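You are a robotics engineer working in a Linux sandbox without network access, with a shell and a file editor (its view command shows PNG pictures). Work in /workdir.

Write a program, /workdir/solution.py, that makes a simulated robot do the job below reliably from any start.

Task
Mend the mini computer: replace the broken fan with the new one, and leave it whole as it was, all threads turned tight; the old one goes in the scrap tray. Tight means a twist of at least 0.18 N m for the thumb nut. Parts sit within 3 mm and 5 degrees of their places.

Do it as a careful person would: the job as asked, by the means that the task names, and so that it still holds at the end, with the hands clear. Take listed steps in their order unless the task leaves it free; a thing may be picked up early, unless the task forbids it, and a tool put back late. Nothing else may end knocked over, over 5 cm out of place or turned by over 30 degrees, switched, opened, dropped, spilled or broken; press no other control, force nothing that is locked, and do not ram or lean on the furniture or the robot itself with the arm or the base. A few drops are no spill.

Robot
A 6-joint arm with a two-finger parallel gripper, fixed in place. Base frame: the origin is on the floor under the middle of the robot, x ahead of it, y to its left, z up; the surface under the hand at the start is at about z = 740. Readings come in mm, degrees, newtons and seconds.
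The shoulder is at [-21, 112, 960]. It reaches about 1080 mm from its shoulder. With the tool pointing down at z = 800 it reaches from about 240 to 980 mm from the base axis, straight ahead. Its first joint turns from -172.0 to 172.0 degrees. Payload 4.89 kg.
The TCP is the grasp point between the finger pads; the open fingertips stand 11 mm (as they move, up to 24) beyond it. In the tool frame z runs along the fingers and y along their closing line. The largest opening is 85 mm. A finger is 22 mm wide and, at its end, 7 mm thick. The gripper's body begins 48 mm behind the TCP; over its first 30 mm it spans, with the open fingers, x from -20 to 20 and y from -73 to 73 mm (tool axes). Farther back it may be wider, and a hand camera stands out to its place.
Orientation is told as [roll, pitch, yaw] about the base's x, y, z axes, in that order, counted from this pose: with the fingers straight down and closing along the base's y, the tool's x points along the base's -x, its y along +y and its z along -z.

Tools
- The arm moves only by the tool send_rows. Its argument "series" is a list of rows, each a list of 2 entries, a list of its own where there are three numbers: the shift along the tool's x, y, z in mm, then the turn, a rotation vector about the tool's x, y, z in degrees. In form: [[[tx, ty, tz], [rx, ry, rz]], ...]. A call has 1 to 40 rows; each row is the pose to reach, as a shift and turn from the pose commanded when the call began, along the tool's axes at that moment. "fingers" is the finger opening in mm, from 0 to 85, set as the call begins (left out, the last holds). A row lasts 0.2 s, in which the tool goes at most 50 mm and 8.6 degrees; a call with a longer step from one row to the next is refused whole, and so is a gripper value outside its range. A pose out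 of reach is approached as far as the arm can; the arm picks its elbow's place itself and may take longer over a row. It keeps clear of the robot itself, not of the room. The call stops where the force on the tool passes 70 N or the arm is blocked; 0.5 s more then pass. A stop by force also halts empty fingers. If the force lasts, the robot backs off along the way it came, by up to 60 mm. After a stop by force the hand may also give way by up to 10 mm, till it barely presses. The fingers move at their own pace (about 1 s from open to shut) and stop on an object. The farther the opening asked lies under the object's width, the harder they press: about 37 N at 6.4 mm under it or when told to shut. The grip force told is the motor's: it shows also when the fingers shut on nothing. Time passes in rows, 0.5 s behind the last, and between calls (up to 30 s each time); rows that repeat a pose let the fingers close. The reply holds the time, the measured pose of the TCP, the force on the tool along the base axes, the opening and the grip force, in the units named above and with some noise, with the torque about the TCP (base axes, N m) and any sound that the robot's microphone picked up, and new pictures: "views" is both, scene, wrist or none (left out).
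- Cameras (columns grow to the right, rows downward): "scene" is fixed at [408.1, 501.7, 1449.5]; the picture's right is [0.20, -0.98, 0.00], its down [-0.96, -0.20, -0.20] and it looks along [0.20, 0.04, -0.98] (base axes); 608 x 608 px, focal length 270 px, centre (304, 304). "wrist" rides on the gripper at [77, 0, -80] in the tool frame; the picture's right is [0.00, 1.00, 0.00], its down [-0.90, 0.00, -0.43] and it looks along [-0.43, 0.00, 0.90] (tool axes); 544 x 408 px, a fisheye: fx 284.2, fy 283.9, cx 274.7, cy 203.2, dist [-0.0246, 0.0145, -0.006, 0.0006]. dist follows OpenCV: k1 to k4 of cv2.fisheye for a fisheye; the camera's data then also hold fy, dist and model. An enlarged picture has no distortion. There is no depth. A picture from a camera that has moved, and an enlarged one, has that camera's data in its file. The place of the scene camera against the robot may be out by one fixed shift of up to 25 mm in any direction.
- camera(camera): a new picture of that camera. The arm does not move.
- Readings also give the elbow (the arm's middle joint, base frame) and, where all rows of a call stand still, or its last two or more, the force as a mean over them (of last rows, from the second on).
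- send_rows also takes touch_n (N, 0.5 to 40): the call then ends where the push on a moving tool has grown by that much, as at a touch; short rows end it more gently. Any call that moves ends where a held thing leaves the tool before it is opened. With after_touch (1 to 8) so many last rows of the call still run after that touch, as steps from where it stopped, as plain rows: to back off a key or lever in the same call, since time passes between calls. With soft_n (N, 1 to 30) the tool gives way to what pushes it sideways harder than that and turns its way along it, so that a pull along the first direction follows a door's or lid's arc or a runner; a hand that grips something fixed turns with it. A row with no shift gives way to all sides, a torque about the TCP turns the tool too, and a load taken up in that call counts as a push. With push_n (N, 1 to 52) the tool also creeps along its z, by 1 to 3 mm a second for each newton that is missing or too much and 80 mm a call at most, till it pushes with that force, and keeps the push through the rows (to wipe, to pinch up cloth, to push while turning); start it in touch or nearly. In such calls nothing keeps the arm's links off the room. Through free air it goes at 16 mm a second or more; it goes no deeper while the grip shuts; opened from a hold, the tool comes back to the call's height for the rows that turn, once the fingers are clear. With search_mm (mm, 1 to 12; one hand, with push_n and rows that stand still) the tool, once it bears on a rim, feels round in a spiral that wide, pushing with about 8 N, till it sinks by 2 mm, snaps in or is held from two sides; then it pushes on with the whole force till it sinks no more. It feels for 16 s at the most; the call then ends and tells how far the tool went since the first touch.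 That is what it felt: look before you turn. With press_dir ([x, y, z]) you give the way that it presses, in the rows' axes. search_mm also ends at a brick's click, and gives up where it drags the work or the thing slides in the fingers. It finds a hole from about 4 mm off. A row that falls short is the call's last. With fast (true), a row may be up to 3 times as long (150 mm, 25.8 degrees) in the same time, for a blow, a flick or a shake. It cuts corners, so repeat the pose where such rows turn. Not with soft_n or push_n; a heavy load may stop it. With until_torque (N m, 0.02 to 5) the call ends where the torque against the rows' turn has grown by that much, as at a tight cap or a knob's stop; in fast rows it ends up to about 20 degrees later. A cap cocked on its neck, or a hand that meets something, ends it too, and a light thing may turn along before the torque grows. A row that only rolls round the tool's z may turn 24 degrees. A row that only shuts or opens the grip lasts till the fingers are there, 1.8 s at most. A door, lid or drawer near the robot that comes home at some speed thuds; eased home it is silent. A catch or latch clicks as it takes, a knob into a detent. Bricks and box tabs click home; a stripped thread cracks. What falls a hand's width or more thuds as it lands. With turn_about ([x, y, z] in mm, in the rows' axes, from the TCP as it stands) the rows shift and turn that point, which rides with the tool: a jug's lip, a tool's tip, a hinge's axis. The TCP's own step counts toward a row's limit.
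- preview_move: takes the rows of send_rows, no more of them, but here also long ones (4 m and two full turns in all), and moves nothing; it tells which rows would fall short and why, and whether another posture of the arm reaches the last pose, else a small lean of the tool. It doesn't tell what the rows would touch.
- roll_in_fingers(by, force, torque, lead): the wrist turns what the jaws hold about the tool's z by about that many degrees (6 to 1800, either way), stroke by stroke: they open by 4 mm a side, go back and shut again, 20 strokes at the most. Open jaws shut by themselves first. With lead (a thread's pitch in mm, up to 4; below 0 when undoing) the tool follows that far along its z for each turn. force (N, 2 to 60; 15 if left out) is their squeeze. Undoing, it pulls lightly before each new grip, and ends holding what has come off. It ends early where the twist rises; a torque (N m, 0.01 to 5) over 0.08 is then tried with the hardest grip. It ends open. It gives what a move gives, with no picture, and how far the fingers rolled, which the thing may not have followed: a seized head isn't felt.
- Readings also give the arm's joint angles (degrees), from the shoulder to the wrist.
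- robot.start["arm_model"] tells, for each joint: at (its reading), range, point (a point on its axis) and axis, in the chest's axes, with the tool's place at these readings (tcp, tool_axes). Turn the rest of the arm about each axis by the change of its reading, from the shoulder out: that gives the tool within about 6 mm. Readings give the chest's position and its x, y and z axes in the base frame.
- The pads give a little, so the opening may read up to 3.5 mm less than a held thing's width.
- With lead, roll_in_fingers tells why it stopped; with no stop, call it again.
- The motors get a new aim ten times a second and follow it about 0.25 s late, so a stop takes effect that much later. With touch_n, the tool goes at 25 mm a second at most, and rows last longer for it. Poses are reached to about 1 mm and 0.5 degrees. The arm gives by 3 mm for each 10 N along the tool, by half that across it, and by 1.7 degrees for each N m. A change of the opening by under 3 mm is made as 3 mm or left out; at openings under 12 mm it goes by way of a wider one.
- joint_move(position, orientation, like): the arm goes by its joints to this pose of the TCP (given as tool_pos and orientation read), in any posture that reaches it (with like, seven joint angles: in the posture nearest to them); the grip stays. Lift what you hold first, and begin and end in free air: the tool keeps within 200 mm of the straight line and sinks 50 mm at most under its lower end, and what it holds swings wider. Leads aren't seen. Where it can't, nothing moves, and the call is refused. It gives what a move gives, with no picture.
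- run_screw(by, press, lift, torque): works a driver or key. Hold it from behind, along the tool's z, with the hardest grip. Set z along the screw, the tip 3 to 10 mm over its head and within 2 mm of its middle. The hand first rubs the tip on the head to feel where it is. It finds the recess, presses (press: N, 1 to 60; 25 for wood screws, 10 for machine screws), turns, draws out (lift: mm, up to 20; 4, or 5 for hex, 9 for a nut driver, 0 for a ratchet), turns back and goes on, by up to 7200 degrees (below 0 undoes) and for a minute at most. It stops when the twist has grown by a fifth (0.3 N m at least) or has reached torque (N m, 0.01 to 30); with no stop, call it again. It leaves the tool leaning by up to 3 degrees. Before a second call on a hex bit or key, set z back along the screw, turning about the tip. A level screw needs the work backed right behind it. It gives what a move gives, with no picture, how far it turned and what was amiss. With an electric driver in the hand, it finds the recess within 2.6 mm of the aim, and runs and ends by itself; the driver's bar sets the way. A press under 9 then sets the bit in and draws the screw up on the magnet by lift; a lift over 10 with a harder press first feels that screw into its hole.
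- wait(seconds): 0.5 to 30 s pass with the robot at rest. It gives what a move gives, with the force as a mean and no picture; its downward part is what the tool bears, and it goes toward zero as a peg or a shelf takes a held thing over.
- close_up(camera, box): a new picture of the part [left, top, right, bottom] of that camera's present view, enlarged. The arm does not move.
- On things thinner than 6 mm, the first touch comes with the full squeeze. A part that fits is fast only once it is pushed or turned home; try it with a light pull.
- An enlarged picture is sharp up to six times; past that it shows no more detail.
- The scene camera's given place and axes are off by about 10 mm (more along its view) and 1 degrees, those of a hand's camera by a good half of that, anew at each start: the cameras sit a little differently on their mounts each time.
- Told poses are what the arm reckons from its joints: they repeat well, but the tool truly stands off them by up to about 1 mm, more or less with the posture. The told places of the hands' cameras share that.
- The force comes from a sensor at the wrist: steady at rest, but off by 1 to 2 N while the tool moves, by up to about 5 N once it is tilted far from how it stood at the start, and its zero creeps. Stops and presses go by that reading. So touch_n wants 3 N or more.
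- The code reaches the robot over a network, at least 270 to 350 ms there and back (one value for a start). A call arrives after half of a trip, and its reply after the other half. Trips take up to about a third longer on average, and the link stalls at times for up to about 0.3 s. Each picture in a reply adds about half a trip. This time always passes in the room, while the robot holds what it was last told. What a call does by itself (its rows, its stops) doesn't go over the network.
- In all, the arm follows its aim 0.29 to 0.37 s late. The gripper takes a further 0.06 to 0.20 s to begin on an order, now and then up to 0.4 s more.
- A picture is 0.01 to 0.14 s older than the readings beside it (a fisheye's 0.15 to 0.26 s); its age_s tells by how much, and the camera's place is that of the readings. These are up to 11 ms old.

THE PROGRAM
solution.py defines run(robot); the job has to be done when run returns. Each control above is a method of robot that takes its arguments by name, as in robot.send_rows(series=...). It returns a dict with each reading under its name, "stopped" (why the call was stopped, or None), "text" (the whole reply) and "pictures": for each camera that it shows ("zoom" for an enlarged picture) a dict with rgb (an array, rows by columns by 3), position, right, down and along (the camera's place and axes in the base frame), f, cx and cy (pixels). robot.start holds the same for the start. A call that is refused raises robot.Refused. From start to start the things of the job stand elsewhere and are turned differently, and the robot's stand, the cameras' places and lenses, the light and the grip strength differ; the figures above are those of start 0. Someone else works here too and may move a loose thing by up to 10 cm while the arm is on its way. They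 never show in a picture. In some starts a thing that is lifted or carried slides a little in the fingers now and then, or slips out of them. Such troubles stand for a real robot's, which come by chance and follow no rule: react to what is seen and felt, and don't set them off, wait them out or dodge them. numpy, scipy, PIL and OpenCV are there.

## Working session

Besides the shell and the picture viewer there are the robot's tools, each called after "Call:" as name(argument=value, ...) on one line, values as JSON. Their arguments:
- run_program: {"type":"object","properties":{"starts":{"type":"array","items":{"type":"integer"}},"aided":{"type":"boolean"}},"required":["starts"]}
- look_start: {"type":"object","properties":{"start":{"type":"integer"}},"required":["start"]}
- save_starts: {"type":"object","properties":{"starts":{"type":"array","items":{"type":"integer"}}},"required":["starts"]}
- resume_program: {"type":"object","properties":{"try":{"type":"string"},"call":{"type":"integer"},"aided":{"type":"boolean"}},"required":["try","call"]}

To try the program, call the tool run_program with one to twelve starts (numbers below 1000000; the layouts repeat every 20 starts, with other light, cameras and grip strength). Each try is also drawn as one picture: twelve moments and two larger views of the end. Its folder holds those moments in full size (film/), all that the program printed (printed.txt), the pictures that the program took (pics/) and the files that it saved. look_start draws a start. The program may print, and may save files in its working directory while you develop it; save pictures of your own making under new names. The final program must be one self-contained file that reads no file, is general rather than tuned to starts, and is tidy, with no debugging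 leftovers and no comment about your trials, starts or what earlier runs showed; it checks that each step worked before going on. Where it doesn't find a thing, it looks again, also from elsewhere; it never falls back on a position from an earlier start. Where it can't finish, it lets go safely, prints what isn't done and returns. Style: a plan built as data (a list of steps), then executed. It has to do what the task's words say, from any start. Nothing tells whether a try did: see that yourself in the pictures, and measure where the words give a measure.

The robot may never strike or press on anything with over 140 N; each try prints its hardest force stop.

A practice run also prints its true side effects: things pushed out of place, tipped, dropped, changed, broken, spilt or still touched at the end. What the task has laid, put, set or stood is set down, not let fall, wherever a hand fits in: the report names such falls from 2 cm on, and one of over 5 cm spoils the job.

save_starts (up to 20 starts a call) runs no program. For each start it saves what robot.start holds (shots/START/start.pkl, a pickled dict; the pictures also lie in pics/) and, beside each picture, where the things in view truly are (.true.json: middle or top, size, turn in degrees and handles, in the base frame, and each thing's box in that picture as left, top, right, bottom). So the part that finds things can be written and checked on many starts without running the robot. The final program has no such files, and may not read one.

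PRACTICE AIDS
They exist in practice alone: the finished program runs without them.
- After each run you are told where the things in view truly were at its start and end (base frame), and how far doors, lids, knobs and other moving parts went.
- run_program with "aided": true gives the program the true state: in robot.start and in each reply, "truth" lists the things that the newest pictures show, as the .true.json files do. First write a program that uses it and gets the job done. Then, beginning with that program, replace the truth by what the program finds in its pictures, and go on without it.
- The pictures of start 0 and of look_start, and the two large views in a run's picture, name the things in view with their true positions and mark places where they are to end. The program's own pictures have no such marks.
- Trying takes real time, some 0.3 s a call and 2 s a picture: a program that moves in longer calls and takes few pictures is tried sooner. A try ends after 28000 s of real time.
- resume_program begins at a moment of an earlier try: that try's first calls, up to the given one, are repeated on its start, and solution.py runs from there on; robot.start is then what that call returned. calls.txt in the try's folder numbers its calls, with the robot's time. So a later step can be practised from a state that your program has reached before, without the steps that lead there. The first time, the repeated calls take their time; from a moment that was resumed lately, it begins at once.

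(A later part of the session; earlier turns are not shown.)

```bash
cd /workdir && sed -n 420,920p solution.py
```

```text
        shine += np.sqrt(np.maximum(spots, 0)).ravel() * view.shows(points, bodies)
    shine *= distance(points, bodies) > 9
    for _ in range(5):
        point = points[shine.argmax()]
        shine[norm(points - point, axis=1) < 15] = -1
        yield point


def match_tumbled(views, shape, glint):
    """For each way in which a small round thing may lie, the pose just under a point that suits it best."""
    shifts, half = np.mgrid[-9:10:1.5, -9:10:1.5, -18:3:2].reshape(3, -1).T, 60
    fields = [edge_field(view, plane_grid(pose(*glint), half, 1.0)) for view in views]
    for tip in range(0, 181, 30):
        for yaw in np.arange(0, 360, 15 / max(math.sin(math.radians(tip)), 0.08)):
            lying, score = pose(pitch=tip, yaw=yaw) @ pose(z=-shape.height / 2), 0
            for view, field in zip(views, fields):
                eye = view.camera[:3, 3] - glint
                shadow = np.r_[np.eye(2), [-eye[:2] / eye[2]]]      # along the line of sight onto the plane
                seen = shape.seen_from(apply(inv(lying), eye))
                cells = np.round((shifts[:, None] + apply(lying, shape.points[seen])) @ shadow).astype(int) + half
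                along = shape.tangents[seen] @ lying[:3, :3].T @ shadow @ (1, -1j)
                score -= (field[cells[..., 0], cells[..., 1]] @ along ** 2).real
            yield pose(*glint + shifts[score.argmax()]) @ lying


def solve(residuals, start, doubt, tolerance):
    """Robust least squares, in which the unknowns are drawn to zero by their doubt."""
    values = np.array(start, float)
    for _ in range(4):
        errors = residuals(values)
        slopes = np.array([residuals(values + nudge) - errors for nudge in np.eye(len(values)) * 0.01]).T / 0.01
        weights = 1 / (tolerance ** 2 + errors ** 2) / 4
        values -= np.linalg.solve(slopes.T @ (slopes * weights[:, None]) + np.diag(doubt ** -2.0),
                                  slopes.T @ (errors * weights) + values / doubt ** 2)
    return values


def refine(views, shape, guess, doubt, bodies=(), reach=2.5):
    """Draw a shape's edges onto those of the pictures; its pose and the share of them that agree.

    The share is marked down unless some of the edges along it and some across it agree.
    """
    doubt, change, place = np.array(doubt, float), np.zeros(6), guess
    scale = np.mean([view.scale(guess[:3, 3]) for view in views])
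    for share in (1, 0.6, 0.35, 0.2, 0.1):
        span, found = max(2.0, reach * share * scale), []
        for view in views:
            seen = view.shows(apply(place, shape.points), [*bodies, (shape.solids, place, -0.25)])
            if seen.sum() < max(20, 0.15 * len(seen)):
                return place, 0.0
            found.append((view, seen, *view.edges(apply(place, shape.points[seen]),
                                                  shape.tangents[seen] @ place[:3, :3].T, span)))

        def residuals(values):
            points = apply(guess @ pose(*values), shape.points)
            return np.concatenate([np.where(clear, ((view.project(points[seen]) - pixels) * across).sum(1), 1e3)
                                   for view, seen, pixels, across, clear in found])

        change = solve(residuals, change, doubt, span / 4)
        place = guess @ pose(*change)
    agree = np.abs(residuals(change)) < max(0.9, shape.blur * scale)
    along = np.concatenate([np.abs(shape.tangents[seen, 0]) > 0.7 for _, seen, *_ in found])
    return place, min(agree.sum() / max(len(agree), 0.35 * len(shape.upper) * len(views)),
                      *(0.25 + agree[part].sum() / max(part.sum(), 1) for part in (along, ~along)))


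def has_tint(view, shape, place, bodies=()):
    if shape.tint is None:
        return True
    spots = apply(place, shape.spots)
    spots = spots[view.shows(spots, bodies)]
    return len(spots) > 1 and shape.tint(*view.sample(view.project(spots)[None])[0].T).mean() > 0.5


# ------------------------------------------------------------------------------------------ arm

class Arm:
    """Moves the hand through poses in the base frame, and takes its pictures."""

    def __init__(self, robot):
        self.robot, self.reading = robot, robot.start
        self.aim = self.hand()                          # the pose last commanded
        self.lens = robot.start["pictures"]["wrist"]
        self.mount = inv(self.hand()) @ camera_of(self.lens)
        self.wrist_range = robot.start["arm_model"]["range"][-1][1] - 7
        self.first_axis = np.array(robot.start["arm_model"]["point"][0][:2]) + robot.start["chest position"][:2]

    def hand(self):
        return pose(*self.reading["tool_pos"], *self.reading["orientation"])

    def opening(self):
        return self.reading["grip_width"]

    def wrist(self, place):
        """The angle that the last joint will have at a pose."""
        bearing = [math.degrees(math.atan2(p[1, 3], p[0, 3])) for p in (self.hand(), place)]
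        turn = yaw_of(self.hand()) - yaw_of(place) + bearing[1] - bearing[0]
        return wrap(self.reading["joint angles"][-1] + turn)

    def follow(self, path, **options):
        """Go through the poses, one to a row; tells whether the end was reached."""
        rows = []
        for place in path:
            step = inv(self.aim) @ place
            turn = Rotation.from_matrix(step[:3, :3]).as_rotvec(degrees=True)
            rows.append([(TOOL_AXES @ step[:3, 3]).tolist(), (TOOL_AXES @ turn).tolist()])
        self.reading = self.robot.send_rows(series=rows, **options)
        if not self.reading["stopped"]:
            self.aim = path[-1]
            return True
        start, way, hand = self.aim, path[-1][:3, 3] - self.aim[:3, 3], self.hand()
        on_line = raised(start, way @ (hand - start)[:3, 3] / max(way @ way, 1), way)
        straight = norm(way) > 1 and np.allclose(start[:3, :3], path[-1][:3, :3], atol=0.01)
        self.aim = on_line if straight and norm((on_line - hand)[:3, 3]) < 2.5 else hand
        return False

    def glide(self, path, **options):
        """The same for a path of any length."""
        return all(self.follow(path[first:first + 40], **options) for first in range(0, len(path), 40))

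    def within_reach(self, place):
        """The pose, leant about the TCP as far as it takes to reach it."""
        outward = (place @ pose(z=WRIST))[:2, 3] - self.first_axis
        lean = math.asin(np.clip((norm(outward) - REACH) / WRIST, 0, 0.4))
        leant = place.copy()
        axis = np.array([outward[1], -outward[0], 0]) / norm(outward)
        leant[:3, :3] = Rotation.from_rotvec(lean * axis).as_matrix() @ place[:3, :3]
        return leant

    def way(self, start, end):
        """The change of the numbers between two poses, turning the way round that the wrist allows."""
        change = numbers(end) - numbers(start)
        turn = self.wrist(start) - self.wrist(end)
        change[5] = turn + wrap(change[5] - turn)
        return change

    def go(self, place, **options):
        """Go straight to a pose, through what should be free air."""
        change = self.way(self.aim, place)
        spare = abs(change[5]) - 8 * (norm(change[:3]) / 40 + 1)
        if spare > 24 and tilt_of(self.aim) < 3:
            self.must(self.spin(math.copysign(spare, change[5]), **options))
            change = self.way(self.aim, place)
        rows = max(1, math.ceil(norm(change[:3]) / 40), math.ceil(norm(change[3:]) / 8))
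        shares = np.r_[0.35 / rows, (np.arange(1, rows + 1) - 0.3) / rows, 1, 1]
        self.must(self.glide([pose(*numbers(self.aim) + share * change) for share in shares], **options))

    def must(self, arrived):
        if not arrived:
            raise Trouble("the arm was stopped: " + self.reading["stopped"])

    def creep(self, rise, force, slow=8.0, axis=(0, 0, 1)):
        """Move straight up or down until that force is felt; tells whether it went all the way.

        The steps are short over the last so many mm of a way down and the first of a way up.
        """
        slow = min(slow, abs(rise))
        short, rest = math.ceil(slow / 1.3), abs(rise) - slow
        long = math.ceil(rest / 5)
        steps = [slow / max(short, 1)] * short + [rest / max(long, 1)] * long
        heights = np.cumsum(steps if rise > 0 else steps[::-1]) * np.sign(rise)
        return self.glide([raised(self.aim, height, axis) for height in heights], touch_n=force)

    def settle(self, place):
        """Come down onto a pose in short steps, and take out the arm's offset on the way."""
        self.go(raised(place, 2.4))
        for height in (1.2, 0):
            offset = numbers(inv(self.hand()) @ raised(place, height + 1.2))
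            aim = raised(self.aim @ pose(*0.7 * offset), -1.2)
            self.must(self.follow([aim, aim]))

    def spin(self, angle, rise=0.0, step=24.0, **options):
        """Turn the hand about its own axis, anticlockwise from above, after the fingers have moved."""
        rows = math.ceil(abs(angle) / step)
        first = 0 if "fingers" in options else 1
        return self.follow([self.aim @ pose(z=rise * k / rows, yaw=angle * k / rows)
                            for k in range(first, rows + 1)], **options)

    def stroke(self, way):
        """How far the wrist can spin that way (1 is anticlockwise), in whole eighths of a turn."""
        return way * 45 * math.floor((self.wrist_range + way * self.reading["joint angles"][-1]) / 45)

    def grip(self, opening):
        self.follow([self.aim], fingers=float(np.clip(opening, 0, 85)))

    def force(self):
        """The upward force on the hand."""
        return self.reading["contact_force"][2]

    def heard(self, sound):
        return any(line.startswith("heard") and sound in line for line in self.reading["text"].splitlines())

    def twist(self):
        """The anticlockwise torque on the hand."""
        return self.reading["torque"][2]

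    def look(self, points=None, margin=10.0):
        """A picture from the resting hand: the whole view, or a close-up of the points."""
        if points is None:
            picture = self.robot.camera(camera="wrist")["pictures"]["wrist"]
        else:
            around = np.concatenate([points + (x, y, 0) for x, y in oblong(2 * margin, 2 * margin)])
            pixels = project(self.lens, self.hand() @ self.mount, around)
            size = np.array(self.lens["rgb"].shape[1::-1])
            low = np.clip(pixels.min(0), size * 0.12, size * 0.75)
            high = np.clip(pixels.max(0), low + 40, size * 0.9)
            reply = self.robot.close_up(camera="wrist", box=[round(v) for v in (*low, *high)])
            picture = reply["pictures"]["zoom"]
        return View(picture, self.hand() @ self.mount, self.hand(), self.opening())


# ---------------------------------------------------------------------------------------- bench

def turned_like(place, model, thing):
    """Of the poses in which a thing looks the same, the one that is turned most like another."""
    turn = yaw_of(model) - yaw_of(place)
    return place @ pose(yaw=turn - wrap(turn, thing.shape.symmetry))


def lane_for(thing):
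    """How far from the middle of the case a thing passes in front of it."""
    return -(CASE.corners[:, 0].max() + 2 * MARGIN + thing.shape.radius)


class Ground:
    """Where the mat round the computer, and the bench in front of it, have been seen bare."""
    STEP, HALF = 3.0, 115

    def __init__(self, centre):
        self.centre, self.grid = centre, plane_grid(centre, self.HALF, self.STEP)
        self.local = apply(inv(centre), self.grid)[..., :2]
        self.bare = np.zeros(self.grid.shape[:2], bool)
        self.hues = None

    def update(self, view, bodies):
        colours = np.log(view.sample(view.project(self.grid)) + 4)
        hues = colours - colours.mean(2, keepdims=True)
        seen = view.shows(self.grid.reshape(-1, 3), bodies).reshape(self.bare.shape)
        if self.hues is None:
            mat, bench = (np.median(hues[seen & part], 0) for part in
                          (np.abs(np.abs(self.local).max(2) - 115) < 15, self.local[..., 0] < -220))
            self.hues = np.linspace(mat, bench, 5)
        self.bare[seen] = norm(hues[seen, None] - self.hues, axis=2).min(1) < 0.15

    def covered(self, shape, place, margin):
        local = apply(inv(place), self.grid)[..., :2]
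        return (np.abs(local) < np.abs(shape.corners[:, :2]).max(0) + margin).all(2)

    def spot(self, thing, taken, side):
        """The nearest bare place for a thing and the fingers, to that side of the way into the case."""
        free = self.bare & (side * self.local[..., 1] > 45)
        for other, place in taken:
            free &= ~self.covered(other.shape, place, 8)
        length, width = np.abs(thing.shape.corners[:, :2]).max(0) + (5, 17)
        footprint = np.ones([2 * math.ceil(half / self.STEP) + 1 for half in (length, width)], np.uint8)
        fits = cv2.erode(free.astype(np.uint8), footprint, borderValue=0) > 0
        if not fits.any():
            return None
        ways = np.abs(self.local[fits] - (lane_for(thing), 0)) @ (2, 1)
        return self.centre @ pose(*self.local[fits][ways.argmin()])


# ------------------------------------------------------------------------------------------ job

LYING = (3, 3, 0.03, 0.02, 0.02, 5)     # doubts about the pose of a thing that lies flat,
HELD = (3, 0.7, 3, 1.5, 5, 2)           # of one in the fingers,
FREE = (5, 5, 5, 2, 2, 3)               # of one that leans, or is seen with a camera not yet calibrated,
FALLEN = (8, 8, 8, 10, 10, 8)           # and of one that has fallen


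class Job:
    """The things of the job, and the steps that deal with them."""

    def __init__(self, robot):
        self.arm, self.bench, self.ground = Arm(robot), BENCH_Z, None
        self.case, self.tray = Thing("computer", CASE), Thing("scrap tray", TRAY)
        self.old_fan = Thing("broken fan", OLD_FAN, pose(z=18), 50, 5.5, 12, 3.5)
        self.new_fan = Thing("new fan", NEW_FAN, pose(z=18), 50, 5.5, 12, 3.5)
        self.duct = Thing("air duct", DUCT, pose(22.75, 0, 18), 59, 6, 32, 15.5)
        self.caddy = Thing("drive caddy", CADDY, pose(z=36.4, yaw=90), 54, 5, 24, 28)
        self.brace = Thing("brace", BRACE, pose(z=48.4, yaw=90), 18, 1.7, 44, 16)
        self.nuts = [Thing(f"{name} thumb nut", NUT, pose(0, s * STUD_Y, 56.4), 25, 4, 0, 8)
                     for s, name in zip(SIDES, ("right", "left"))]
        self.covers = [self.duct, self.caddy, self.brace]
        self.things = [self.case, self.tray, self.old_fan, self.new_fan, *self.covers, *self.nuts]
        for part in (self.old_fan, *self.covers, *self.nuts):
            part.seated = True
        self.held, self.in_hand = None, None

    # -- what is where

    def put_case(self, place):
        self.case.pose = levelled(place, self.bench)
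        for thing in self.things:
            if thing.seated:
                thing.pose = raised(self.case.pose @ thing.seat, PITCH * thing.turns)

    def standing(self, *besides):
        return [thing for thing in self.things
                if thing.pose is not None and thing is not self.held and thing not in besides]

    def bodies(self, *besides):
        """What may hide something from the camera."""
        bodies = [(thing.shape.solids, thing.pose, 0.7) for thing in self.standing(*besides)]
        if self.held and self.held not in besides:
            bodies.append((self.held.shape.solids, self.arm.hand() @ self.in_hand, 1.5))
        return bodies

    def clearance(self, hand, opening, *besides):
        """The room between the hand at that pose and the things that stand about."""
        solids = [*hand_solids(opening), CAMERA_BODY]
        tips = apply(hand, np.concatenate([solid.corners for solid in solids]))
        rims = apply(inv(hand), np.concatenate([apply(thing.pose, np.r_[thing.shape.points, thing.shape.corners])
                                                for thing in self.standing(*besides)]))
        return min(30.0 if tips[:, 2].min() > self.bench + 1 else -5.0, distance(tips, self.bodies(*besides)).min(),
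                   *(solid.distance(rims).min() for solid in solids))

    def hovering(self, hands, gap=GAP):
        """Each pose of the hand, at the least height at which it and its load clear what is under them."""
        soles = np.concatenate([solid.sole() for solid in hand_solids(self.held.width)]
                               + [apply(self.in_hand, solid.sole()) for solid in self.held.shape.solids])
        for hand in hands:
            points = apply(hand, soles)
            lift = self.bench - points[:, 2].min()
            for thing in self.standing():
                local = apply(inv(thing.pose), points)
                for solid in thing.shape.solids:
                    lift = np.max(solid.high - local[solid.covers(local, MARGIN), 2], initial=lift)
            yield raised(hand, lift + gap)

    def underside(self):
        """The height of the held thing's lowest corner."""
        return apply(self.arm.hand() @ self.in_hand, self.held.shape.corners)[:, 2].min()

    def held_askew(self):
        return abs(self.in_hand[0, 3]) > 8 or tilt_of(self.in_hand) > 6

    def has_lookalikes(self, place):
        """Whether a place is in the case, or behind the mat, where a leaflet shows the parts."""
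        x, y = (place - self.case.pose)[:2, 3]
        return x > 150 or max(abs(x), abs(y)) < 85

    def in_tray(self, thing):
        place = inv(self.tray.pose) @ thing.pose
        return (np.abs(place[:3, 3]) < (45, 35, 7)).all() and tilt_of(place) < 5

    # -- looking

    def sight(self, view, thing, guess, radius, doubt=LYING, turn=15.0):
        """The pose of a thing that lies near the guess, or None."""
        step = max(0.8, 1.2 / view.scale(guess[:3, 3]), thing.shape.radius / 80)
        starts = [guess, *(place for _, place in match(view, thing.shape, guess, radius, turn, step, 2))]
        bodies = self.bodies(thing)
        place, agreement = max((refine([view], thing.shape, start, doubt, bodies) for start in starts),
                               key=lambda pair: pair[1])
        return place if agreement > 0.55 and has_tint(view, thing.shape, place, bodies) else None

    def spot(self, view, thing, shape, around, radius, doubt=LYING):
        """The pose of a thing that lies anywhere in the plane of a pose, or None."""
        step = max(1.2 / view.scale(around[:3, 3]), shape.radius / 35)
        bodies = self.bodies(thing)
        twins = [other.pose[:3, 3] for other in self.standing(thing) if other.shape is shape]
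        best = 0.67 if shape is NUT else 0.55, None
        for _, place in match(view, shape, around, radius, 180, step, 6):
            if thing is not self.case and self.has_lookalikes(place):
                continue
            place, agreement = refine([view], shape, place, doubt, bodies, 2 * step)
            if (agreement > best[0] and has_tint(view, shape, place, bodies)
                    and all(norm(place[:3, 3] - twin) > 15 for twin in twins)):
                best = agreement, place
        return best[1]

    def overlook(self, x, y, height=260.0, yaw=0.0):
        """The whole view from above a place on the bench, and that place."""
        self.rise()
        self.arm.go(self.arm.within_reach(pose(x, y, self.bench + height, yaw=yaw) @ pose(x=-50)),
                    **({} if self.held else {"fingers": 85}))
        view = self.arm.look()
        if self.ground:
            self.ground.update(view, self.bodies())
        return view, pose(x, y, self.bench)

    def search(self, thing):
        """Look for a loose thing from above: where it was last, and then all round the computer."""
        x, y = self.case.pose[:2, 3]
        lookouts = [(x - 60, y + 170, 0), (x - 180, y - 120, 0), (x - 40, y + 250, 60), (x - 40, y - 150, -60),
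                    (x - 220, y + 200, 0), (x - 260, y - 250, 0)]
        last, thing.pose = thing.pose, None
        if last is not None:
            lookouts.insert(0, (*last[:2, 3], 0))
        for x, y, yaw in lookouts:
            view, around = self.overlook(x, y, 140 if self.held or thing.shape is NUT else 220, yaw)
            place = self.spot(view, thing, thing.shape, around, 200)
            if place is not None:
                thing.pose = place if last is None else turned_like(place, last, thing)
                thing.astray = thing.shape is NUT       # one view does not tell which way up it is
                return
        thing.pose, thing.astray = last, last is not None
        raise Trouble(f"the {thing.name} is not to be seen")

    def leanings(self, part):
        """Views of a fallen part from two sides at a time, each pair with poses in which it may lie."""
        shape, last = part.shape, part.pose
        guesses = [levelled(last, z) @ pose(roll=roll, pitch=pitch)
                   for z in np.arange(self.bench, last[2, 3] + 12, 10)
                   for roll in range(-40, 41, 20) for pitch in range(-36, 37, 9)]
        guesses = [guess for guess in guesses if apply(guess, shape.corners)[:, 2].min() > self.bench - 8]
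        for yaws in ((0, 70), (-70, 130)):
            views = [self.overlook(*last[:2, 3], 130, yaw)[0] for yaw in yaws]
            matches = [match(view, shape, guess, 70, 45, max(1.0, shape.radius / 35))[0]
                       for view in views for guess in guesses]
            yield views, [place for _, place in sorted(matches, key=lambda pair: -pair[0])[:30]]

    def tumbles(self, nut):
        """Close-ups of a fallen nut from three sides, and poses in which it may lie at each glint in turn."""
        views, (x, y, z) = [], nut.pose[:3, 3]
        for yaw in (0, -70, 130):
            self.overlook(x, y, 130, yaw)
            views.append(self.arm.look(np.array([(x, y, self.bench + 15)]), 60))
        levels = np.arange(self.bench + 12, max(z, self.bench + 8) + 16, 4)
        grids = np.array([plane_grid(pose(x, y, level), 35, 2.0) for level in levels])
        for glint in glints(views, grids, self.bodies(nut)):
            yield views, match_tumbled(views, NUT, glint)

    def find_astray(self, thing):
        """Find how a thing lies that has fallen or been left askew."""
        shape, bodies, best = thing.shape, self.bodies(thing), (0.56, None)
        for views, guesses in self.tumbles(thing) if shape is NUT else self.leanings(thing):
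            for place in guesses:
                for reach in (4, 2) if shape is NUT else (8, 3):
                    place, agreement = refine(views, shape, place, FALLEN, bodies, reach)
                if agreement > best[0] and any(has_tint(view, shape, place, bodies) for view in views):
                    best = agreement, place
            if best[0] > 0.7:
                break
        if best[1] is None:
            self.search(thing)
            raise Trouble(f"the {thing.name} did not lie where it was lost")
        flat = np.abs(apply(best[1], shape.corners[shape.corners[:, 2] == 0])[:, 2] - self.bench).max() < 2.5
        thing.pose, thing.astray = levelled(best[1], self.bench) if flat else best[1], False
        off_seat = (thing.pose - self.case.pose @ thing.seat)[:3, 3]
        if shape is NUT and norm(off_seat[:2]) < 2.5 and tilt_of(thing.pose) < 8:
            thing.seated, thing.turns = True, off_seat[2] / PITCH
            raise Trouble(f"the {thing.name} has fallen onto its stud")

    def locate(self, thing):
        """Take a close look at a thing from where the hand is; tells whether it was there."""
        subject = self.case if thing.seated else thing
        view = self.arm.look(apply(subject.pose, subject.shape.corners), 14)
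        place = self.sight(view, subject, subject.pose, 14, LYING if tilt_of(subject.pose) < 0.1 else FREE)
        if place is None:
            return False
        if subject is self.case:
            self.put_case(place)
        if thing.seated:
            view = self.arm.look(apply(thing.pose, thing.shape.corners), 8)
            place = self.sight(view, thing, thing.pose, 3)
            if place is None or norm((place - thing.pose)[:3, 3]) > 2.5:
                return False
        thing.pose = place
        return True

    def locate_case(self):
        """Find the case from where the hand is, or else from above."""
        if not self.locate(self.case):
            view, around = self.overlook(*self.case.pose[:2, 3], 140)
            place = self.spot(view, self.case, CASE, around, 120)
            if place is not None:
                self.put_case(place)
            raise Trouble("the computer is not where it was")

    def confirm(self, thing):
        """See that a thing lies where it has just been let go."""
        if not self.locate(thing):
            thing.seated, thing.astray = False, True
            raise Trouble(f"the {thing.name} does not lie where it was put")

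    # -- gripping

    def rise(self, height=None):
        """Go straight up: to the height for travel, if no other is given."""
        arm = self.arm
        for _ in range(4):
            left = (height or self.bench + TRAVEL) - arm.aim[2, 3]
            if left < 1 or arm.creep(left, 5, slow=4 if self.held else 0):
                return
            self.check_grip()
            arm.aim = arm.hand()
        raise Stuck("the hand is caught on something")

    def travel(self, place, **options):
        """Go to the height for travel, and there over that pose of the hand."""
        self.rise()
        self.arm.go(self.arm.within_reach(levelled(place, self.bench + TRAVEL)), **options)

    def check_grip(self):
        thing = self.held
        if thing and (abs(self.arm.opening() - thing.width) > 3.5 or self.arm.reading["gripper_force"] < 5):
            thing.astray = True
            self.let_go()
            raise Trouble(f"the {thing.name} has slipped out of the fingers")
```

```bash
cd /workdir && sed -n 920,1434p solution.py
```

```text
            raise Trouble(f"the {thing.name} has slipped out of the fingers")

    def check_hold(self):
        """See how the held thing sits in the fingers; if that is not clear, put it down on the spot."""
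        self.check_grip()
        thing, hand = self.held, self.arm.hand()
        view = self.arm.look(apply(hand @ self.in_hand, thing.shape.corners), 5)
        doubt, turn = ((*HELD[:5], 8), 15) if thing.shape is NUT else (HELD, 2)
        best = 0.6, None
        for sunk, pitch in itertools.product((0, -3, -6, -9, 3), (0, 6, -6, 14, -14, 24, -24)):
            _, place = match(view, thing.shape, hand @ self.in_hand @ pose(z=sunk, pitch=pitch), 8, turn, 0.8)[0]
            place, agreement = refine([view], thing.shape, place, doubt)
            if agreement > best[0]:
                best = agreement, place
            if agreement > 0.78:
                break
        if best[1] is None:
            self.abandon()
            raise Trouble(f"the {thing.name} sat askew in the fingers")
        self.in_hand = inv(hand) @ best[1]
        if math.radians(tilt_of(self.in_hand)) * thing.shape.radius < 0.4:
            square = hand @ levelled(self.in_hand, self.in_hand[2, 3])
            self.in_hand = inv(hand) @ refine([view], thing.shape, square, (1, 1, 1, 0.02, 0.02, 1), reach=1)[0]

    def roomiest(self, hands, room_at, wrist):
        """Of the poses that leave the fingers enough room, the one with the last joint nearest that angle."""
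        hands = [hand for hand in hands if abs(self.arm.wrist(hand)) < self.arm.wrist_range] or hands
        rooms = [room_at(hand) for hand in hands]
        return min(((hand, room) for hand, room in zip(hands, rooms) if room > max(rooms) - 0.5),
                   key=lambda pair: abs(self.arm.wrist(pair[0]) - wrist))

    def grasp_for(self, thing, wrist):
        """The hand's pose and opening for the best grip on a thing that there is room for; or None."""
        for hands, opening in itertools.product(thing.grasps(), (thing.opening, thing.width + 5)):
            def room_at(hand):
                return min(3, self.clearance(hand, thing.width, thing),
                           *(self.clearance(raised(hand, back, thing.approach()), opening, thing)
                             for back in (0, 12, 26)))

            hand, room = self.roomiest([self.arm.within_reach(hand) for hand in hands], room_at, wrist)
            if room > 0.8:
                return hand, opening
        return None

    def make_room(self, thing):
        """Draw a thing away from what stands beside it, with the shut fingers on its top."""
        arm, points = self.arm, apply(thing.pose, thing.shape.points)
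        middle, upper = points.mean(0), points[points[:, 2] > points[:, 2].min() + 3]

        def room_after(shift):
            if distance(np.r_[upper + shift / 2, upper + shift], self.bodies(thing)).min() < -0.7:
                return -np.inf
            return max(self.clearance(raised(pose(*shift) @ hand, 4), thing.opening, thing)
                       for hand in next(thing.grasps()))

        shift = max((np.array([x, y, 0]) for x, y in disc(25, sides=12)), key=room_after)
        self.travel(pose(*middle), fingers=4)
        touched = not arm.creep(middle[2] + finger_reach(4) - 2 - arm.aim[2, 3], 3, slow=24)
        if touched and arm.hand()[2, 3] - finger_reach(4) < upper[:, 2].max() + 3:
            arm.follow([raised(arm.aim, -1.5)])
            arm.follow([pose(*share * shift) @ arm.aim for share in np.arange(1, 7) / 6], touch_n=6)
            thing.pose = pose(*shift / 2) @ thing.pose
        thing.astray = True
        raise Trouble(f"the {thing.name} had no room for the fingers round it")

    def tip_over(self, nut):
        """Carry a tumbled nut to a free place, lean it towards upright, and let it topple."""
        arm, lying = self.arm, inv(self.arm.hand()) @ nut.pose
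        middle, lean = apply(lying, RIM), -math.copysign(LEAN, lying[0, 2])
        self.held, self.in_hand = nut, pose(*middle - (0, 0, 14))     # as if it hung upright and as low
        place = levelled(self.free_place(nut), self.bench + 16)
        hand, _ = self.roomiest([place @ pose(pitch=lean, yaw=yaw) @ pose(*-middle) for yaw in range(0, 360, 15)],
                                lambda hand: min(8, self.clearance(hand, nut.opening, nut)), 0)
        try:
            self.carry(hand @ self.in_hand, 9)      # the force reading drifts as the hand leans
        finally:
            self.abandon()
        raise Trouble(f"the {nut.name} had to be tipped over")

    def take(self, thing, wrist=0.0):
        """Find a thing and close the fingers on it."""
        arm = self.arm
        if thing.astray:
            self.find_astray(thing)
        grasp, opening = self.grasp_for(thing, wrist) or (pose(*thing.pose[:3, 3]), thing.opening)
        self.travel(grasp, fingers=opening)
        thing.astray = thing.tumbled()
        if not (thing.tumbled() or self.locate(thing)):
            if thing.seated:
                self.locate_case()
            elif tilt_of(thing.pose) < 0.1:
                self.search(thing)
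            else:
                thing.astray = True
            raise Trouble(f"the {thing.name} was not where it had been")
        grasp, opening = self.grasp_for(thing, wrist) or self.make_room(thing)
        above = raised(grasp, 26, thing.approach())
        if norm(arm.way(arm.aim, grasp)[3:]) > 15 or abs(arm.opening() - opening) > 2:
            arm.go(raised(above, max(0, arm.aim[2, 3] - above[2, 3])), fingers=opening)
        arm.settle(above)
        arm.must(arm.creep(-26, 4, slow=3, axis=thing.approach()))
        arm.grip(thing.width - 10)
        if abs(arm.opening() - thing.width) > 2.5:
            arm.grip(opening)
            raise Trouble(f"the fingers have not closed on the {thing.name}")
        if thing.tumbled():
            self.tip_over(thing)
        turn = round(yaw_of(inv(thing.pose) @ grasp) / 30) * 30
        x, _, z, _, pitch, _ = numbers(inv(arm.hand()) @ thing.pose @ pose(yaw=turn))
        self.held, self.in_hand = thing, pose(x, 0, z, pitch=pitch) @ pose(yaw=turn if thing in self.covers else 0)

    def work_loose(self, thing):
        """Lift a part by a few mm; if it holds, twist it to and fro, for a hard pull would lift the case."""
        arm = self.arm
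        start, idle = arm.aim, min(arm.force(), 1.0)
        for twist in (0, 1.5, -1.5, 2, -2, 2.5, -2.5, 3, -3):
            arm.must(arm.follow([raised(start, 3) @ pose(yaw=twist)] * 2))
            if arm.force() > idle - 3.5:
                arm.must(arm.follow([raised(start, 4.5)] * 2))
                if arm.force() > idle - 3.5:
                    return
        arm.follow([start] * 2)
        self.let_go()
        raise Trouble(f"the {thing.name} does not come loose")

    def pick_up(self, thing):
        """Get a thing into the fingers and lift it just clear."""
        if self.held is not thing:
            self.take(thing)
        if thing.seated:
            self.work_loose(thing)
            thing.seated = False
        self.rise(next(self.hovering([self.arm.aim]))[2, 3])
        self.check_hold()

    def let_go(self):
        thing, self.held = self.held, None
        thing.pose = self.arm.hand() @ self.in_hand
        self.arm.grip(thing.opening)
        self.rise()

    def abandon(self):
        """Lower whatever is held onto whatever is under it, and let go."""
        if self.held:
            self.arm.creep(self.bench + finger_reach(self.held.width) - 3 - self.arm.aim[2, 3], 3, slow=20)
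            self.held.astray = True
            self.let_go()

    # -- carrying

    def facing(self, place, wrist=None, period=None):
        """Of the poses of the held thing that are as good as this one, that which suits the hand best."""
        thing, arm = self.held, self.arm
        hands = [place @ pose(yaw=yaw) @ inv(self.in_hand) for yaw in range(0, 360, period or thing.shape.symmetry)]
        hand, _ = self.roomiest(hands, lambda hand: min(6, self.clearance(hand, thing.opening, thing)),
                                arm.wrist(arm.aim) if wrist is None else wrist)
        return hand @ self.in_hand

    def route(self, place):
        """The hand's poses on the held thing's way, which leads lengthwise to and from a lane before the case.

        A nut leaves and nears its stud from the side, where it cannot fall in among the other parts.
        """
        arm, frame = self.arm, self.case.pose
        start, end = ((inv(frame) @ there)[:2, 3] for there in (arm.aim @ self.in_hand, place))
        if self.held.shape is NUT:
            start, end = (np.array([0, np.sign(point[1]) * 125]) if norm(np.abs(point) - (0, STUD_Y)) < 30 else point
                          for point in (start, end))
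        lane = min(lane_for(self.held), start[0], end[0])
        corners = [] if norm(end - start) < 40 else [start, end]
        if corners and abs(end[1] - start[1]) > 30:
            corners[1:1] = (lane, start[1]), (lane, end[1])
        stops = [arm.aim, *(frame @ pose(x, y, yaw=yaw_of(self.in_hand)) @ inv(self.in_hand) for x, y in corners),
                 place @ inv(self.in_hand)]
        hands = [arm.aim]
        for first, second in zip(stops, stops[1:]):
            change = arm.way(first, second)
            rows = math.ceil(max(norm(change[:2]) / 5, norm(change[3:]) / min(8, 300 / self.held.shape.radius)))
            hands += [pose(*numbers(first) + change * (row + 1) / rows) for row in range(rows)]
        return [hands[0], *map(arm.within_reach, hands[1:])]

    def carry(self, place, touch=3.5):
        """Take the held thing to just over a pose, slowly and low, so that it cannot fall far."""
        arm = self.arm
        for gap in (GAP, GAP + 10, GAP + 25):
            path = list(self.hovering(self.route(place), gap))
            self.rise(path[0][2, 3])
            lowest = np.array([arm.aim[2, 3], *(hand[2, 3] for hand in path[1:])])
            near = [norm((hand - path[-1])[:2, 3]) < 50 for hand in path]
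            lowest[near] = np.maximum(lowest[near], (place @ inv(self.in_hand))[2, 3] + GAP)
            apart = np.abs(np.arange(len(path)) - np.arange(len(path))[:, None])
            heights = (lowest - 15 * np.maximum(apart - 1, 0)).max(1)
            path = [raised(hand, height - hand[2, 3]) for hand, height in zip(path, heights)]
            if arm.glide(path[1:] + path[-1:], touch_n=touch):
                return self.check_grip()
            self.check_hold()
        raise Trouble(f"something is in the way of the {self.held.name}")

    def set_down(self, place):
        """Lower the held thing onto a free level place, and let go when it is borne."""
        arm, thing = self.arm, self.held
        self.carry(place)
        touched = not arm.creep(place[2, 3] - self.underside() - 5, 3, slow=14)
        self.check_grip()
        if self.underside() > place[2, 3] + 5:
            self.check_hold()
        if not touched or self.underside() > place[2, 3] + 7:
            self.ground.bare &= ~self.ground.covered(thing.shape, place, 0)
            raise Trouble(f"the {thing.name} has not come down where it should")
        self.let_go()
        thing.pose = levelled(thing.pose, place[2, 3])
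        self.confirm(thing)

    def free_place(self, thing):
        """A place for a thing away from the tray, which leaves the nearer ones to what comes off later."""
        side = -np.sign((inv(self.case.pose) @ self.tray.pose)[1, 3])
        coming = [part for part in self.covers if part.seated]
        for side, parts in ((side, coming), (side, []), (-side, [])):
            taken = [(other, other.pose) for other in self.standing() if not other.seated]
            for part in (*parts, thing):
                place = self.ground.spot(part, taken, side)
                if place is None:
                    break
                taken.append((part, place))
            else:
                return levelled(place, self.bench)
        raise Stuck(f"there is no room on the bench for the {thing.name}")

    def park(self, thing):
        self.set_down(self.facing(self.free_place(thing), 0, min(180, thing.shape.symmetry)))

    # -- the steps

    def find_computer(self):
        whole = assembled([*self.covers, *self.nuts])
        for x, y in ((650, 250), (650, 0), (600, 480), (650, -250), (450, 250), (450, -150)):
            view, around = self.overlook(x, y, 280)
            for error in (0, 12, -12):
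                place = self.spot(view, self.case, whole, raised(around, error), 200, FREE)
                if place is not None:
                    return self.put_case(place)
        raise Trouble("the computer is not to be seen")

    def fit_mount(self, views, whole, radius, errors):
        """Correct the camera's place on the hand, and that of the case; gives how many views were of use."""
        arm, sightings = self.arm, []
        for view in views:
            view.camera = view.hand @ arm.mount
            _, place = max((match(view, whole, raised(self.case.pose, error), radius, 3, 1 + radius / 30)[0]
                            for error in errors), key=lambda pair: pair[0])
            for reach in (4, 2):
                place, agreement = refine([view], whole, place, FREE, reach=reach)
            if agreement > 0.65:
                points = whole.points[view.shows(apply(place, whole.points), [(whole.solids, place, -0.25)])]
                sightings.append((view, points, view.project(apply(place, points))))

        def residuals(values):
            mount, place = arm.mount @ pose(*values[:6]), self.case.pose @ pose(*values[6:8], yaw=values[8])
            return np.concatenate([(view.project(apply(place, points), view.hand @ mount) - pixels).ravel()
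                                   for view, points, pixels in sightings])

        if len(sightings) < 2:
            return 0
        values = solve(residuals, np.zeros(9), np.array([8, 8, 8, 2, 2, 2, 20, 20, 5.0]), 3.0)
        if np.median(np.abs(residuals(values))) > 2:
            return 0
        arm.mount = arm.mount @ pose(*values[:6])
        self.put_case(self.case.pose @ pose(*values[6:8], yaw=values[8]))
        return len(sightings)

    def calibrate(self):
        """Find how the camera really sits on the hand, from views of the computer from all sides."""
        arm, whole = self.arm, assembled([*self.covers, *self.nuts])
        views = []
        for x, y, z, yaw in ((-30, 0, 200, 0), (30, 40, 130, -90), (-10, -50, 130, -10),
                             (30, -30, 130, 80), (0, 30, 150, 165)):
            arm.go(pose(x, y, z) @ pose(*self.case.pose[:3, 3], yaw=yaw), fingers=85)
            views.append(arm.look(apply(self.case.pose, whole.corners), 14))
        self.fit_mount(views, whole, 36, range(-24, 25, 4))
        if self.fit_mount(views, whole, 4, [0]) < 4:
            self.find_computer()
            raise Trouble("the views of the computer do not agree")

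    def feel_height(self):
        """Touch the brace with shut fingers: the pictures cannot tell the camera's height on the hand."""
        arm, top = self.arm, self.brace.pose @ pose(z=BRACE.height)
        touch = pose(*top[:2, 3], top[2, 3] + finger_reach(4), yaw=yaw_of(self.case.pose))
        self.travel(touch, fingers=4)
        arm.go(raised(touch, 7))
        if arm.creep(-14, 3, slow=14):
            raise Trouble("the brace was not felt")
        arm.follow([raised(arm.aim, -1.2)] * 2)
        error = arm.hand()[2, 3] - finger_reach(arm.opening()) - top[2, 3]
        self.bench += error
        arm.mount = raised(arm.mount, error)
        self.put_case(self.case.pose)

    def survey(self):
        """See where the bench is bare, and find the tray and the new fan."""
        self.ground = Ground(self.case.pose)
        x, y = self.case.pose[:2, 3]
        for ahead, side in ((-170, -150), (-10, 170)):
            view, around = self.overlook(x + ahead, y + side, 220)
            for thing in (self.tray, self.new_fan):
                if thing.pose is None:
                    thing.pose = self.spot(view, thing, thing.shape, around, 200)
        for thing in (self.tray, self.new_fan):
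            if thing.pose is None:
                self.search(thing)

    def is_fast(self, idle):
        """Whether the held part stands a light pull; if it does not, the hand stays a little higher."""
        arm, start = self.arm, self.arm.aim
        for height in np.arange(1, 5) * 0.95:
            arm.follow([raised(start, height)] * 2)
            if arm.force() < idle - 1.6:
                arm.follow([start])
                return True
        return False

    def undo(self, nut):
        """Turn a nut until it comes off its stud."""
        arm = self.arm
        if self.held is not nut:
            self.take(nut, 157)
        for _ in range(14):
            idle, stroke = arm.force(), arm.stroke(1)
            if stroke:
                arm.must(arm.spin(stroke, PITCH * stroke / 360, fingers=nut.width - 10))
                nut.turns += stroke / 360
                if nut.turns > 4.5 and not self.is_fast(idle):
                    return
            arm.must(arm.spin(arm.stroke(-1), fingers=nut.opening))
        raise Stuck(f"the {nut.name} does not come off")

    def lay_aside(self, thing):
        if thing.shape is NUT and thing.seated:
            self.undo(thing)
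            thing.seated = False
        self.pick_up(thing)
        self.park(thing)

    def scrap(self, fan):
        if fan.astray:
            self.find_astray(fan)
        if self.held or not self.in_tray(fan):
            self.pick_up(fan)
            inside = inv(self.tray.pose) @ self.facing(self.tray.pose @ pose(z=4), 0)
            self.carry(raised(self.tray.pose @ inside, TRAY.height - 4))
            if not self.locate(self.tray):
                self.search(self.tray)
                raise Trouble("the tray was not where it had been")
            self.set_down(self.tray.pose @ inside)
        if not self.in_tray(fan):
            raise Trouble("the broken fan is not in the tray")

    def bring_over_seat(self, thing, wrist=None):
        """Fetch a part, and hold it just over what will guide it into its seat."""
        self.pick_up(thing)
        if self.held_askew():
            self.park(thing)
            self.pick_up(thing)
        period = 360 if thing in self.covers else None
        seat = inv(self.case.pose) @ self.facing(self.case.pose @ thing.seat, wrist, period)
        self.carry(self.case.pose @ seat)
        self.locate_case()
        self.check_hold()
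        if self.held_askew():
            raise Trouble(f"the {thing.name} has slid in the fingers")
        self.arm.settle(raised(self.case.pose @ seat @ inv(self.in_hand), thing.lead_in + 2))

    def over_seat(self):
        """How high the held part is over its seat."""
        return (self.arm.hand() @ self.in_hand - self.case.pose @ self.held.seat)[2, 3]

    def snap_in(self, thing):
        """Push a part home into its clips."""
        arm, idle = self.arm, self.arm.force()
        arm.creep(-15, 28, slow=15)
        snapped = arm.heard("snap")
        arm.follow([raised(arm.aim, arm.hand()[2, 3] - arm.aim[2, 3])] * 2)
        if not (snapped or self.is_fast(min(idle, arm.force()))):
            raise Trouble(f"the {thing.name} has not snapped in")

    def install(self, thing):
        """Lower a part into its seat; a light push helps it along its guides."""
        self.bring_over_seat(thing)
        near = 3 if thing is self.duct else 1
        for force in (3, 5, 7):
            self.arm.creep(-self.over_seat() - 3, force, slow=40)
            self.check_grip()
            if self.over_seat() > near:
                self.check_hold()
            if not near < self.over_seat() < thing.lead_in - 2:
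                break
        if self.over_seat() > near:
            raise Trouble(f"the {thing.name} stopped {self.over_seat():.1f} mm over its seat")
        if thing is self.duct:
            self.snap_in(thing)
        self.let_go()
        thing.seated = True
        self.put_case(self.case.pose)
        self.confirm(thing)

    def start_thread(self, nut):
        """Set a nut on its stud, and turn it under a light push until it hangs there."""
        arm = self.arm
        self.bring_over_seat(nut, -157)
        idle = arm.force()
        met = not arm.creep(-7, 3)
        self.check_grip()
        if not met:
            raise Trouble(f"the {nut.name} has not met its stud")
        stroke = arm.stroke(-1)
        arm.follow([raised(arm.aim, -1.5)])
        free = arm.spin(stroke, PITCH * stroke / 360, until_torque=2 * SNUG)
        arm.follow([raised(arm.aim, 1.5)])
        if not self.is_fast(idle):
            raise Trouble(f"the {nut.name} has not caught its thread")
        nut.seated, nut.turns = True, nut.lead_in / PITCH - 2
        if not free:
            self.undo(nut)
            nut.seated = False
            raise Trouble(f"the {nut.name} was cocked on its thread")

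    def screw_on(self, nut):
        """Run a nut down its stud until it is snug."""
        arm = self.arm
        if not nut.seated:
            self.start_thread(nut)
        elif self.held is not nut:
            self.take(nut, -157)
        arm.grip(nut.opening)
        arm.go(pose(*(self.case.pose @ nut.seat)[:2, 3], arm.aim[2, 3], yaw=yaw_of(arm.aim)))
        for _ in range(12):
            if arm.stroke(1):
                arm.must(arm.spin(arm.stroke(1), fingers=nut.opening))
            before, stroke = arm.reading["joint angles"][-1], arm.stroke(-1)
            free = arm.spin(stroke, PITCH * max(stroke / 360, -nut.turns), 24 if nut.turns > 1.2 else 12,
                            fingers=nut.width - 10, until_torque=SNUG)
            nut.turns = max(0, nut.turns - (arm.reading["joint angles"][-1] - before) / 360)
            if not free and nut.turns < 1:
                nut.turns = 0
                self.let_go()
                return self.put_case(self.case.pose)
        raise Stuck(f"the {nut.name} does not run down its thread")

    def tighten(self, nut):
        """Turn a snug nut on in small steps; the pads may slide round it until they lie on its flats."""
        arm = self.arm
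        self.rise()
        idle, twists, most = arm.twist(), [0, 0], 0
        self.take(nut, -60)
        arm.grip(0)
        while most < TIGHT and len(twists) < 50:
            arm.must(arm.follow([arm.aim @ pose(yaw=-2.5)] * 2))
            twists.append(arm.twist() - idle)
            most = max(most, np.mean(twists[-3:]))
        self.let_go()
        self.put_case(self.case.pose)
        if most < 0.8 * TIGHT:
            raise Trouble(f"the {nut.name} has taken only {most:.2f} N m")
        print(f"The {nut.name} is tightened to {most:.2f} N m.")

    def withdraw(self):
        self.rise()
        self.arm.go(pose(*self.case.pose[:2, 3] - (200, 0), self.bench + 250), fingers=85)

    def give_up(self):
        """Put down what is held, and take the hand away."""
        self.abandon()
        self.rise()


# ----------------------------------------------------------------------------------------- plan

def plan_for(job):
    """The steps in their order: what each is called, what does it, and to what."""
    return [
        ("find the computer", job.find_computer),
        ("calibrate the camera", job.calibrate),
        ("feel the height of the computer", job.feel_height),
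        ("find the scrap tray and the new fan", job.survey),
        *[(f"take off the {part.name}", job.lay_aside, part) for part in (*job.nuts, *job.covers[::-1])],
        ("put the broken fan in the scrap tray", job.scrap, job.old_fan),
        *[(f"fit the {part.name}", job.install, part) for part in (job.new_fan, *job.covers)],
        *[(f"screw on the {nut.name}", job.screw_on, nut) for nut in job.nuts],
        *[(f"tighten the {nut.name}", job.tighten, nut) for nut in job.nuts],
        ("take the hand away", job.withdraw),
    ]


def attempt(robot, name, step, *things):
    """Do a step, trying again after trouble; tells whether it is done."""
    for _ in range(ATTEMPTS):
        try:
            step(*things)
            return True
        except (Trouble, robot.Refused) as trouble:
            print(f"Trying to {name}: {trouble}.")
        except Stuck as trouble:
            print(f"Cannot {name}: {trouble}.")
            break
    return False


def run(robot):
    job = Job(robot)
    plan = plan_for(job)
    for number, step in enumerate(plan):
        if not attempt(robot, *step):
            attempt(robot, "let go", job.give_up)
            print("Not done:", "; ".join(name for name, *_ in plan[number:]) + ".")
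            return
    print("The computer is mended.")
```

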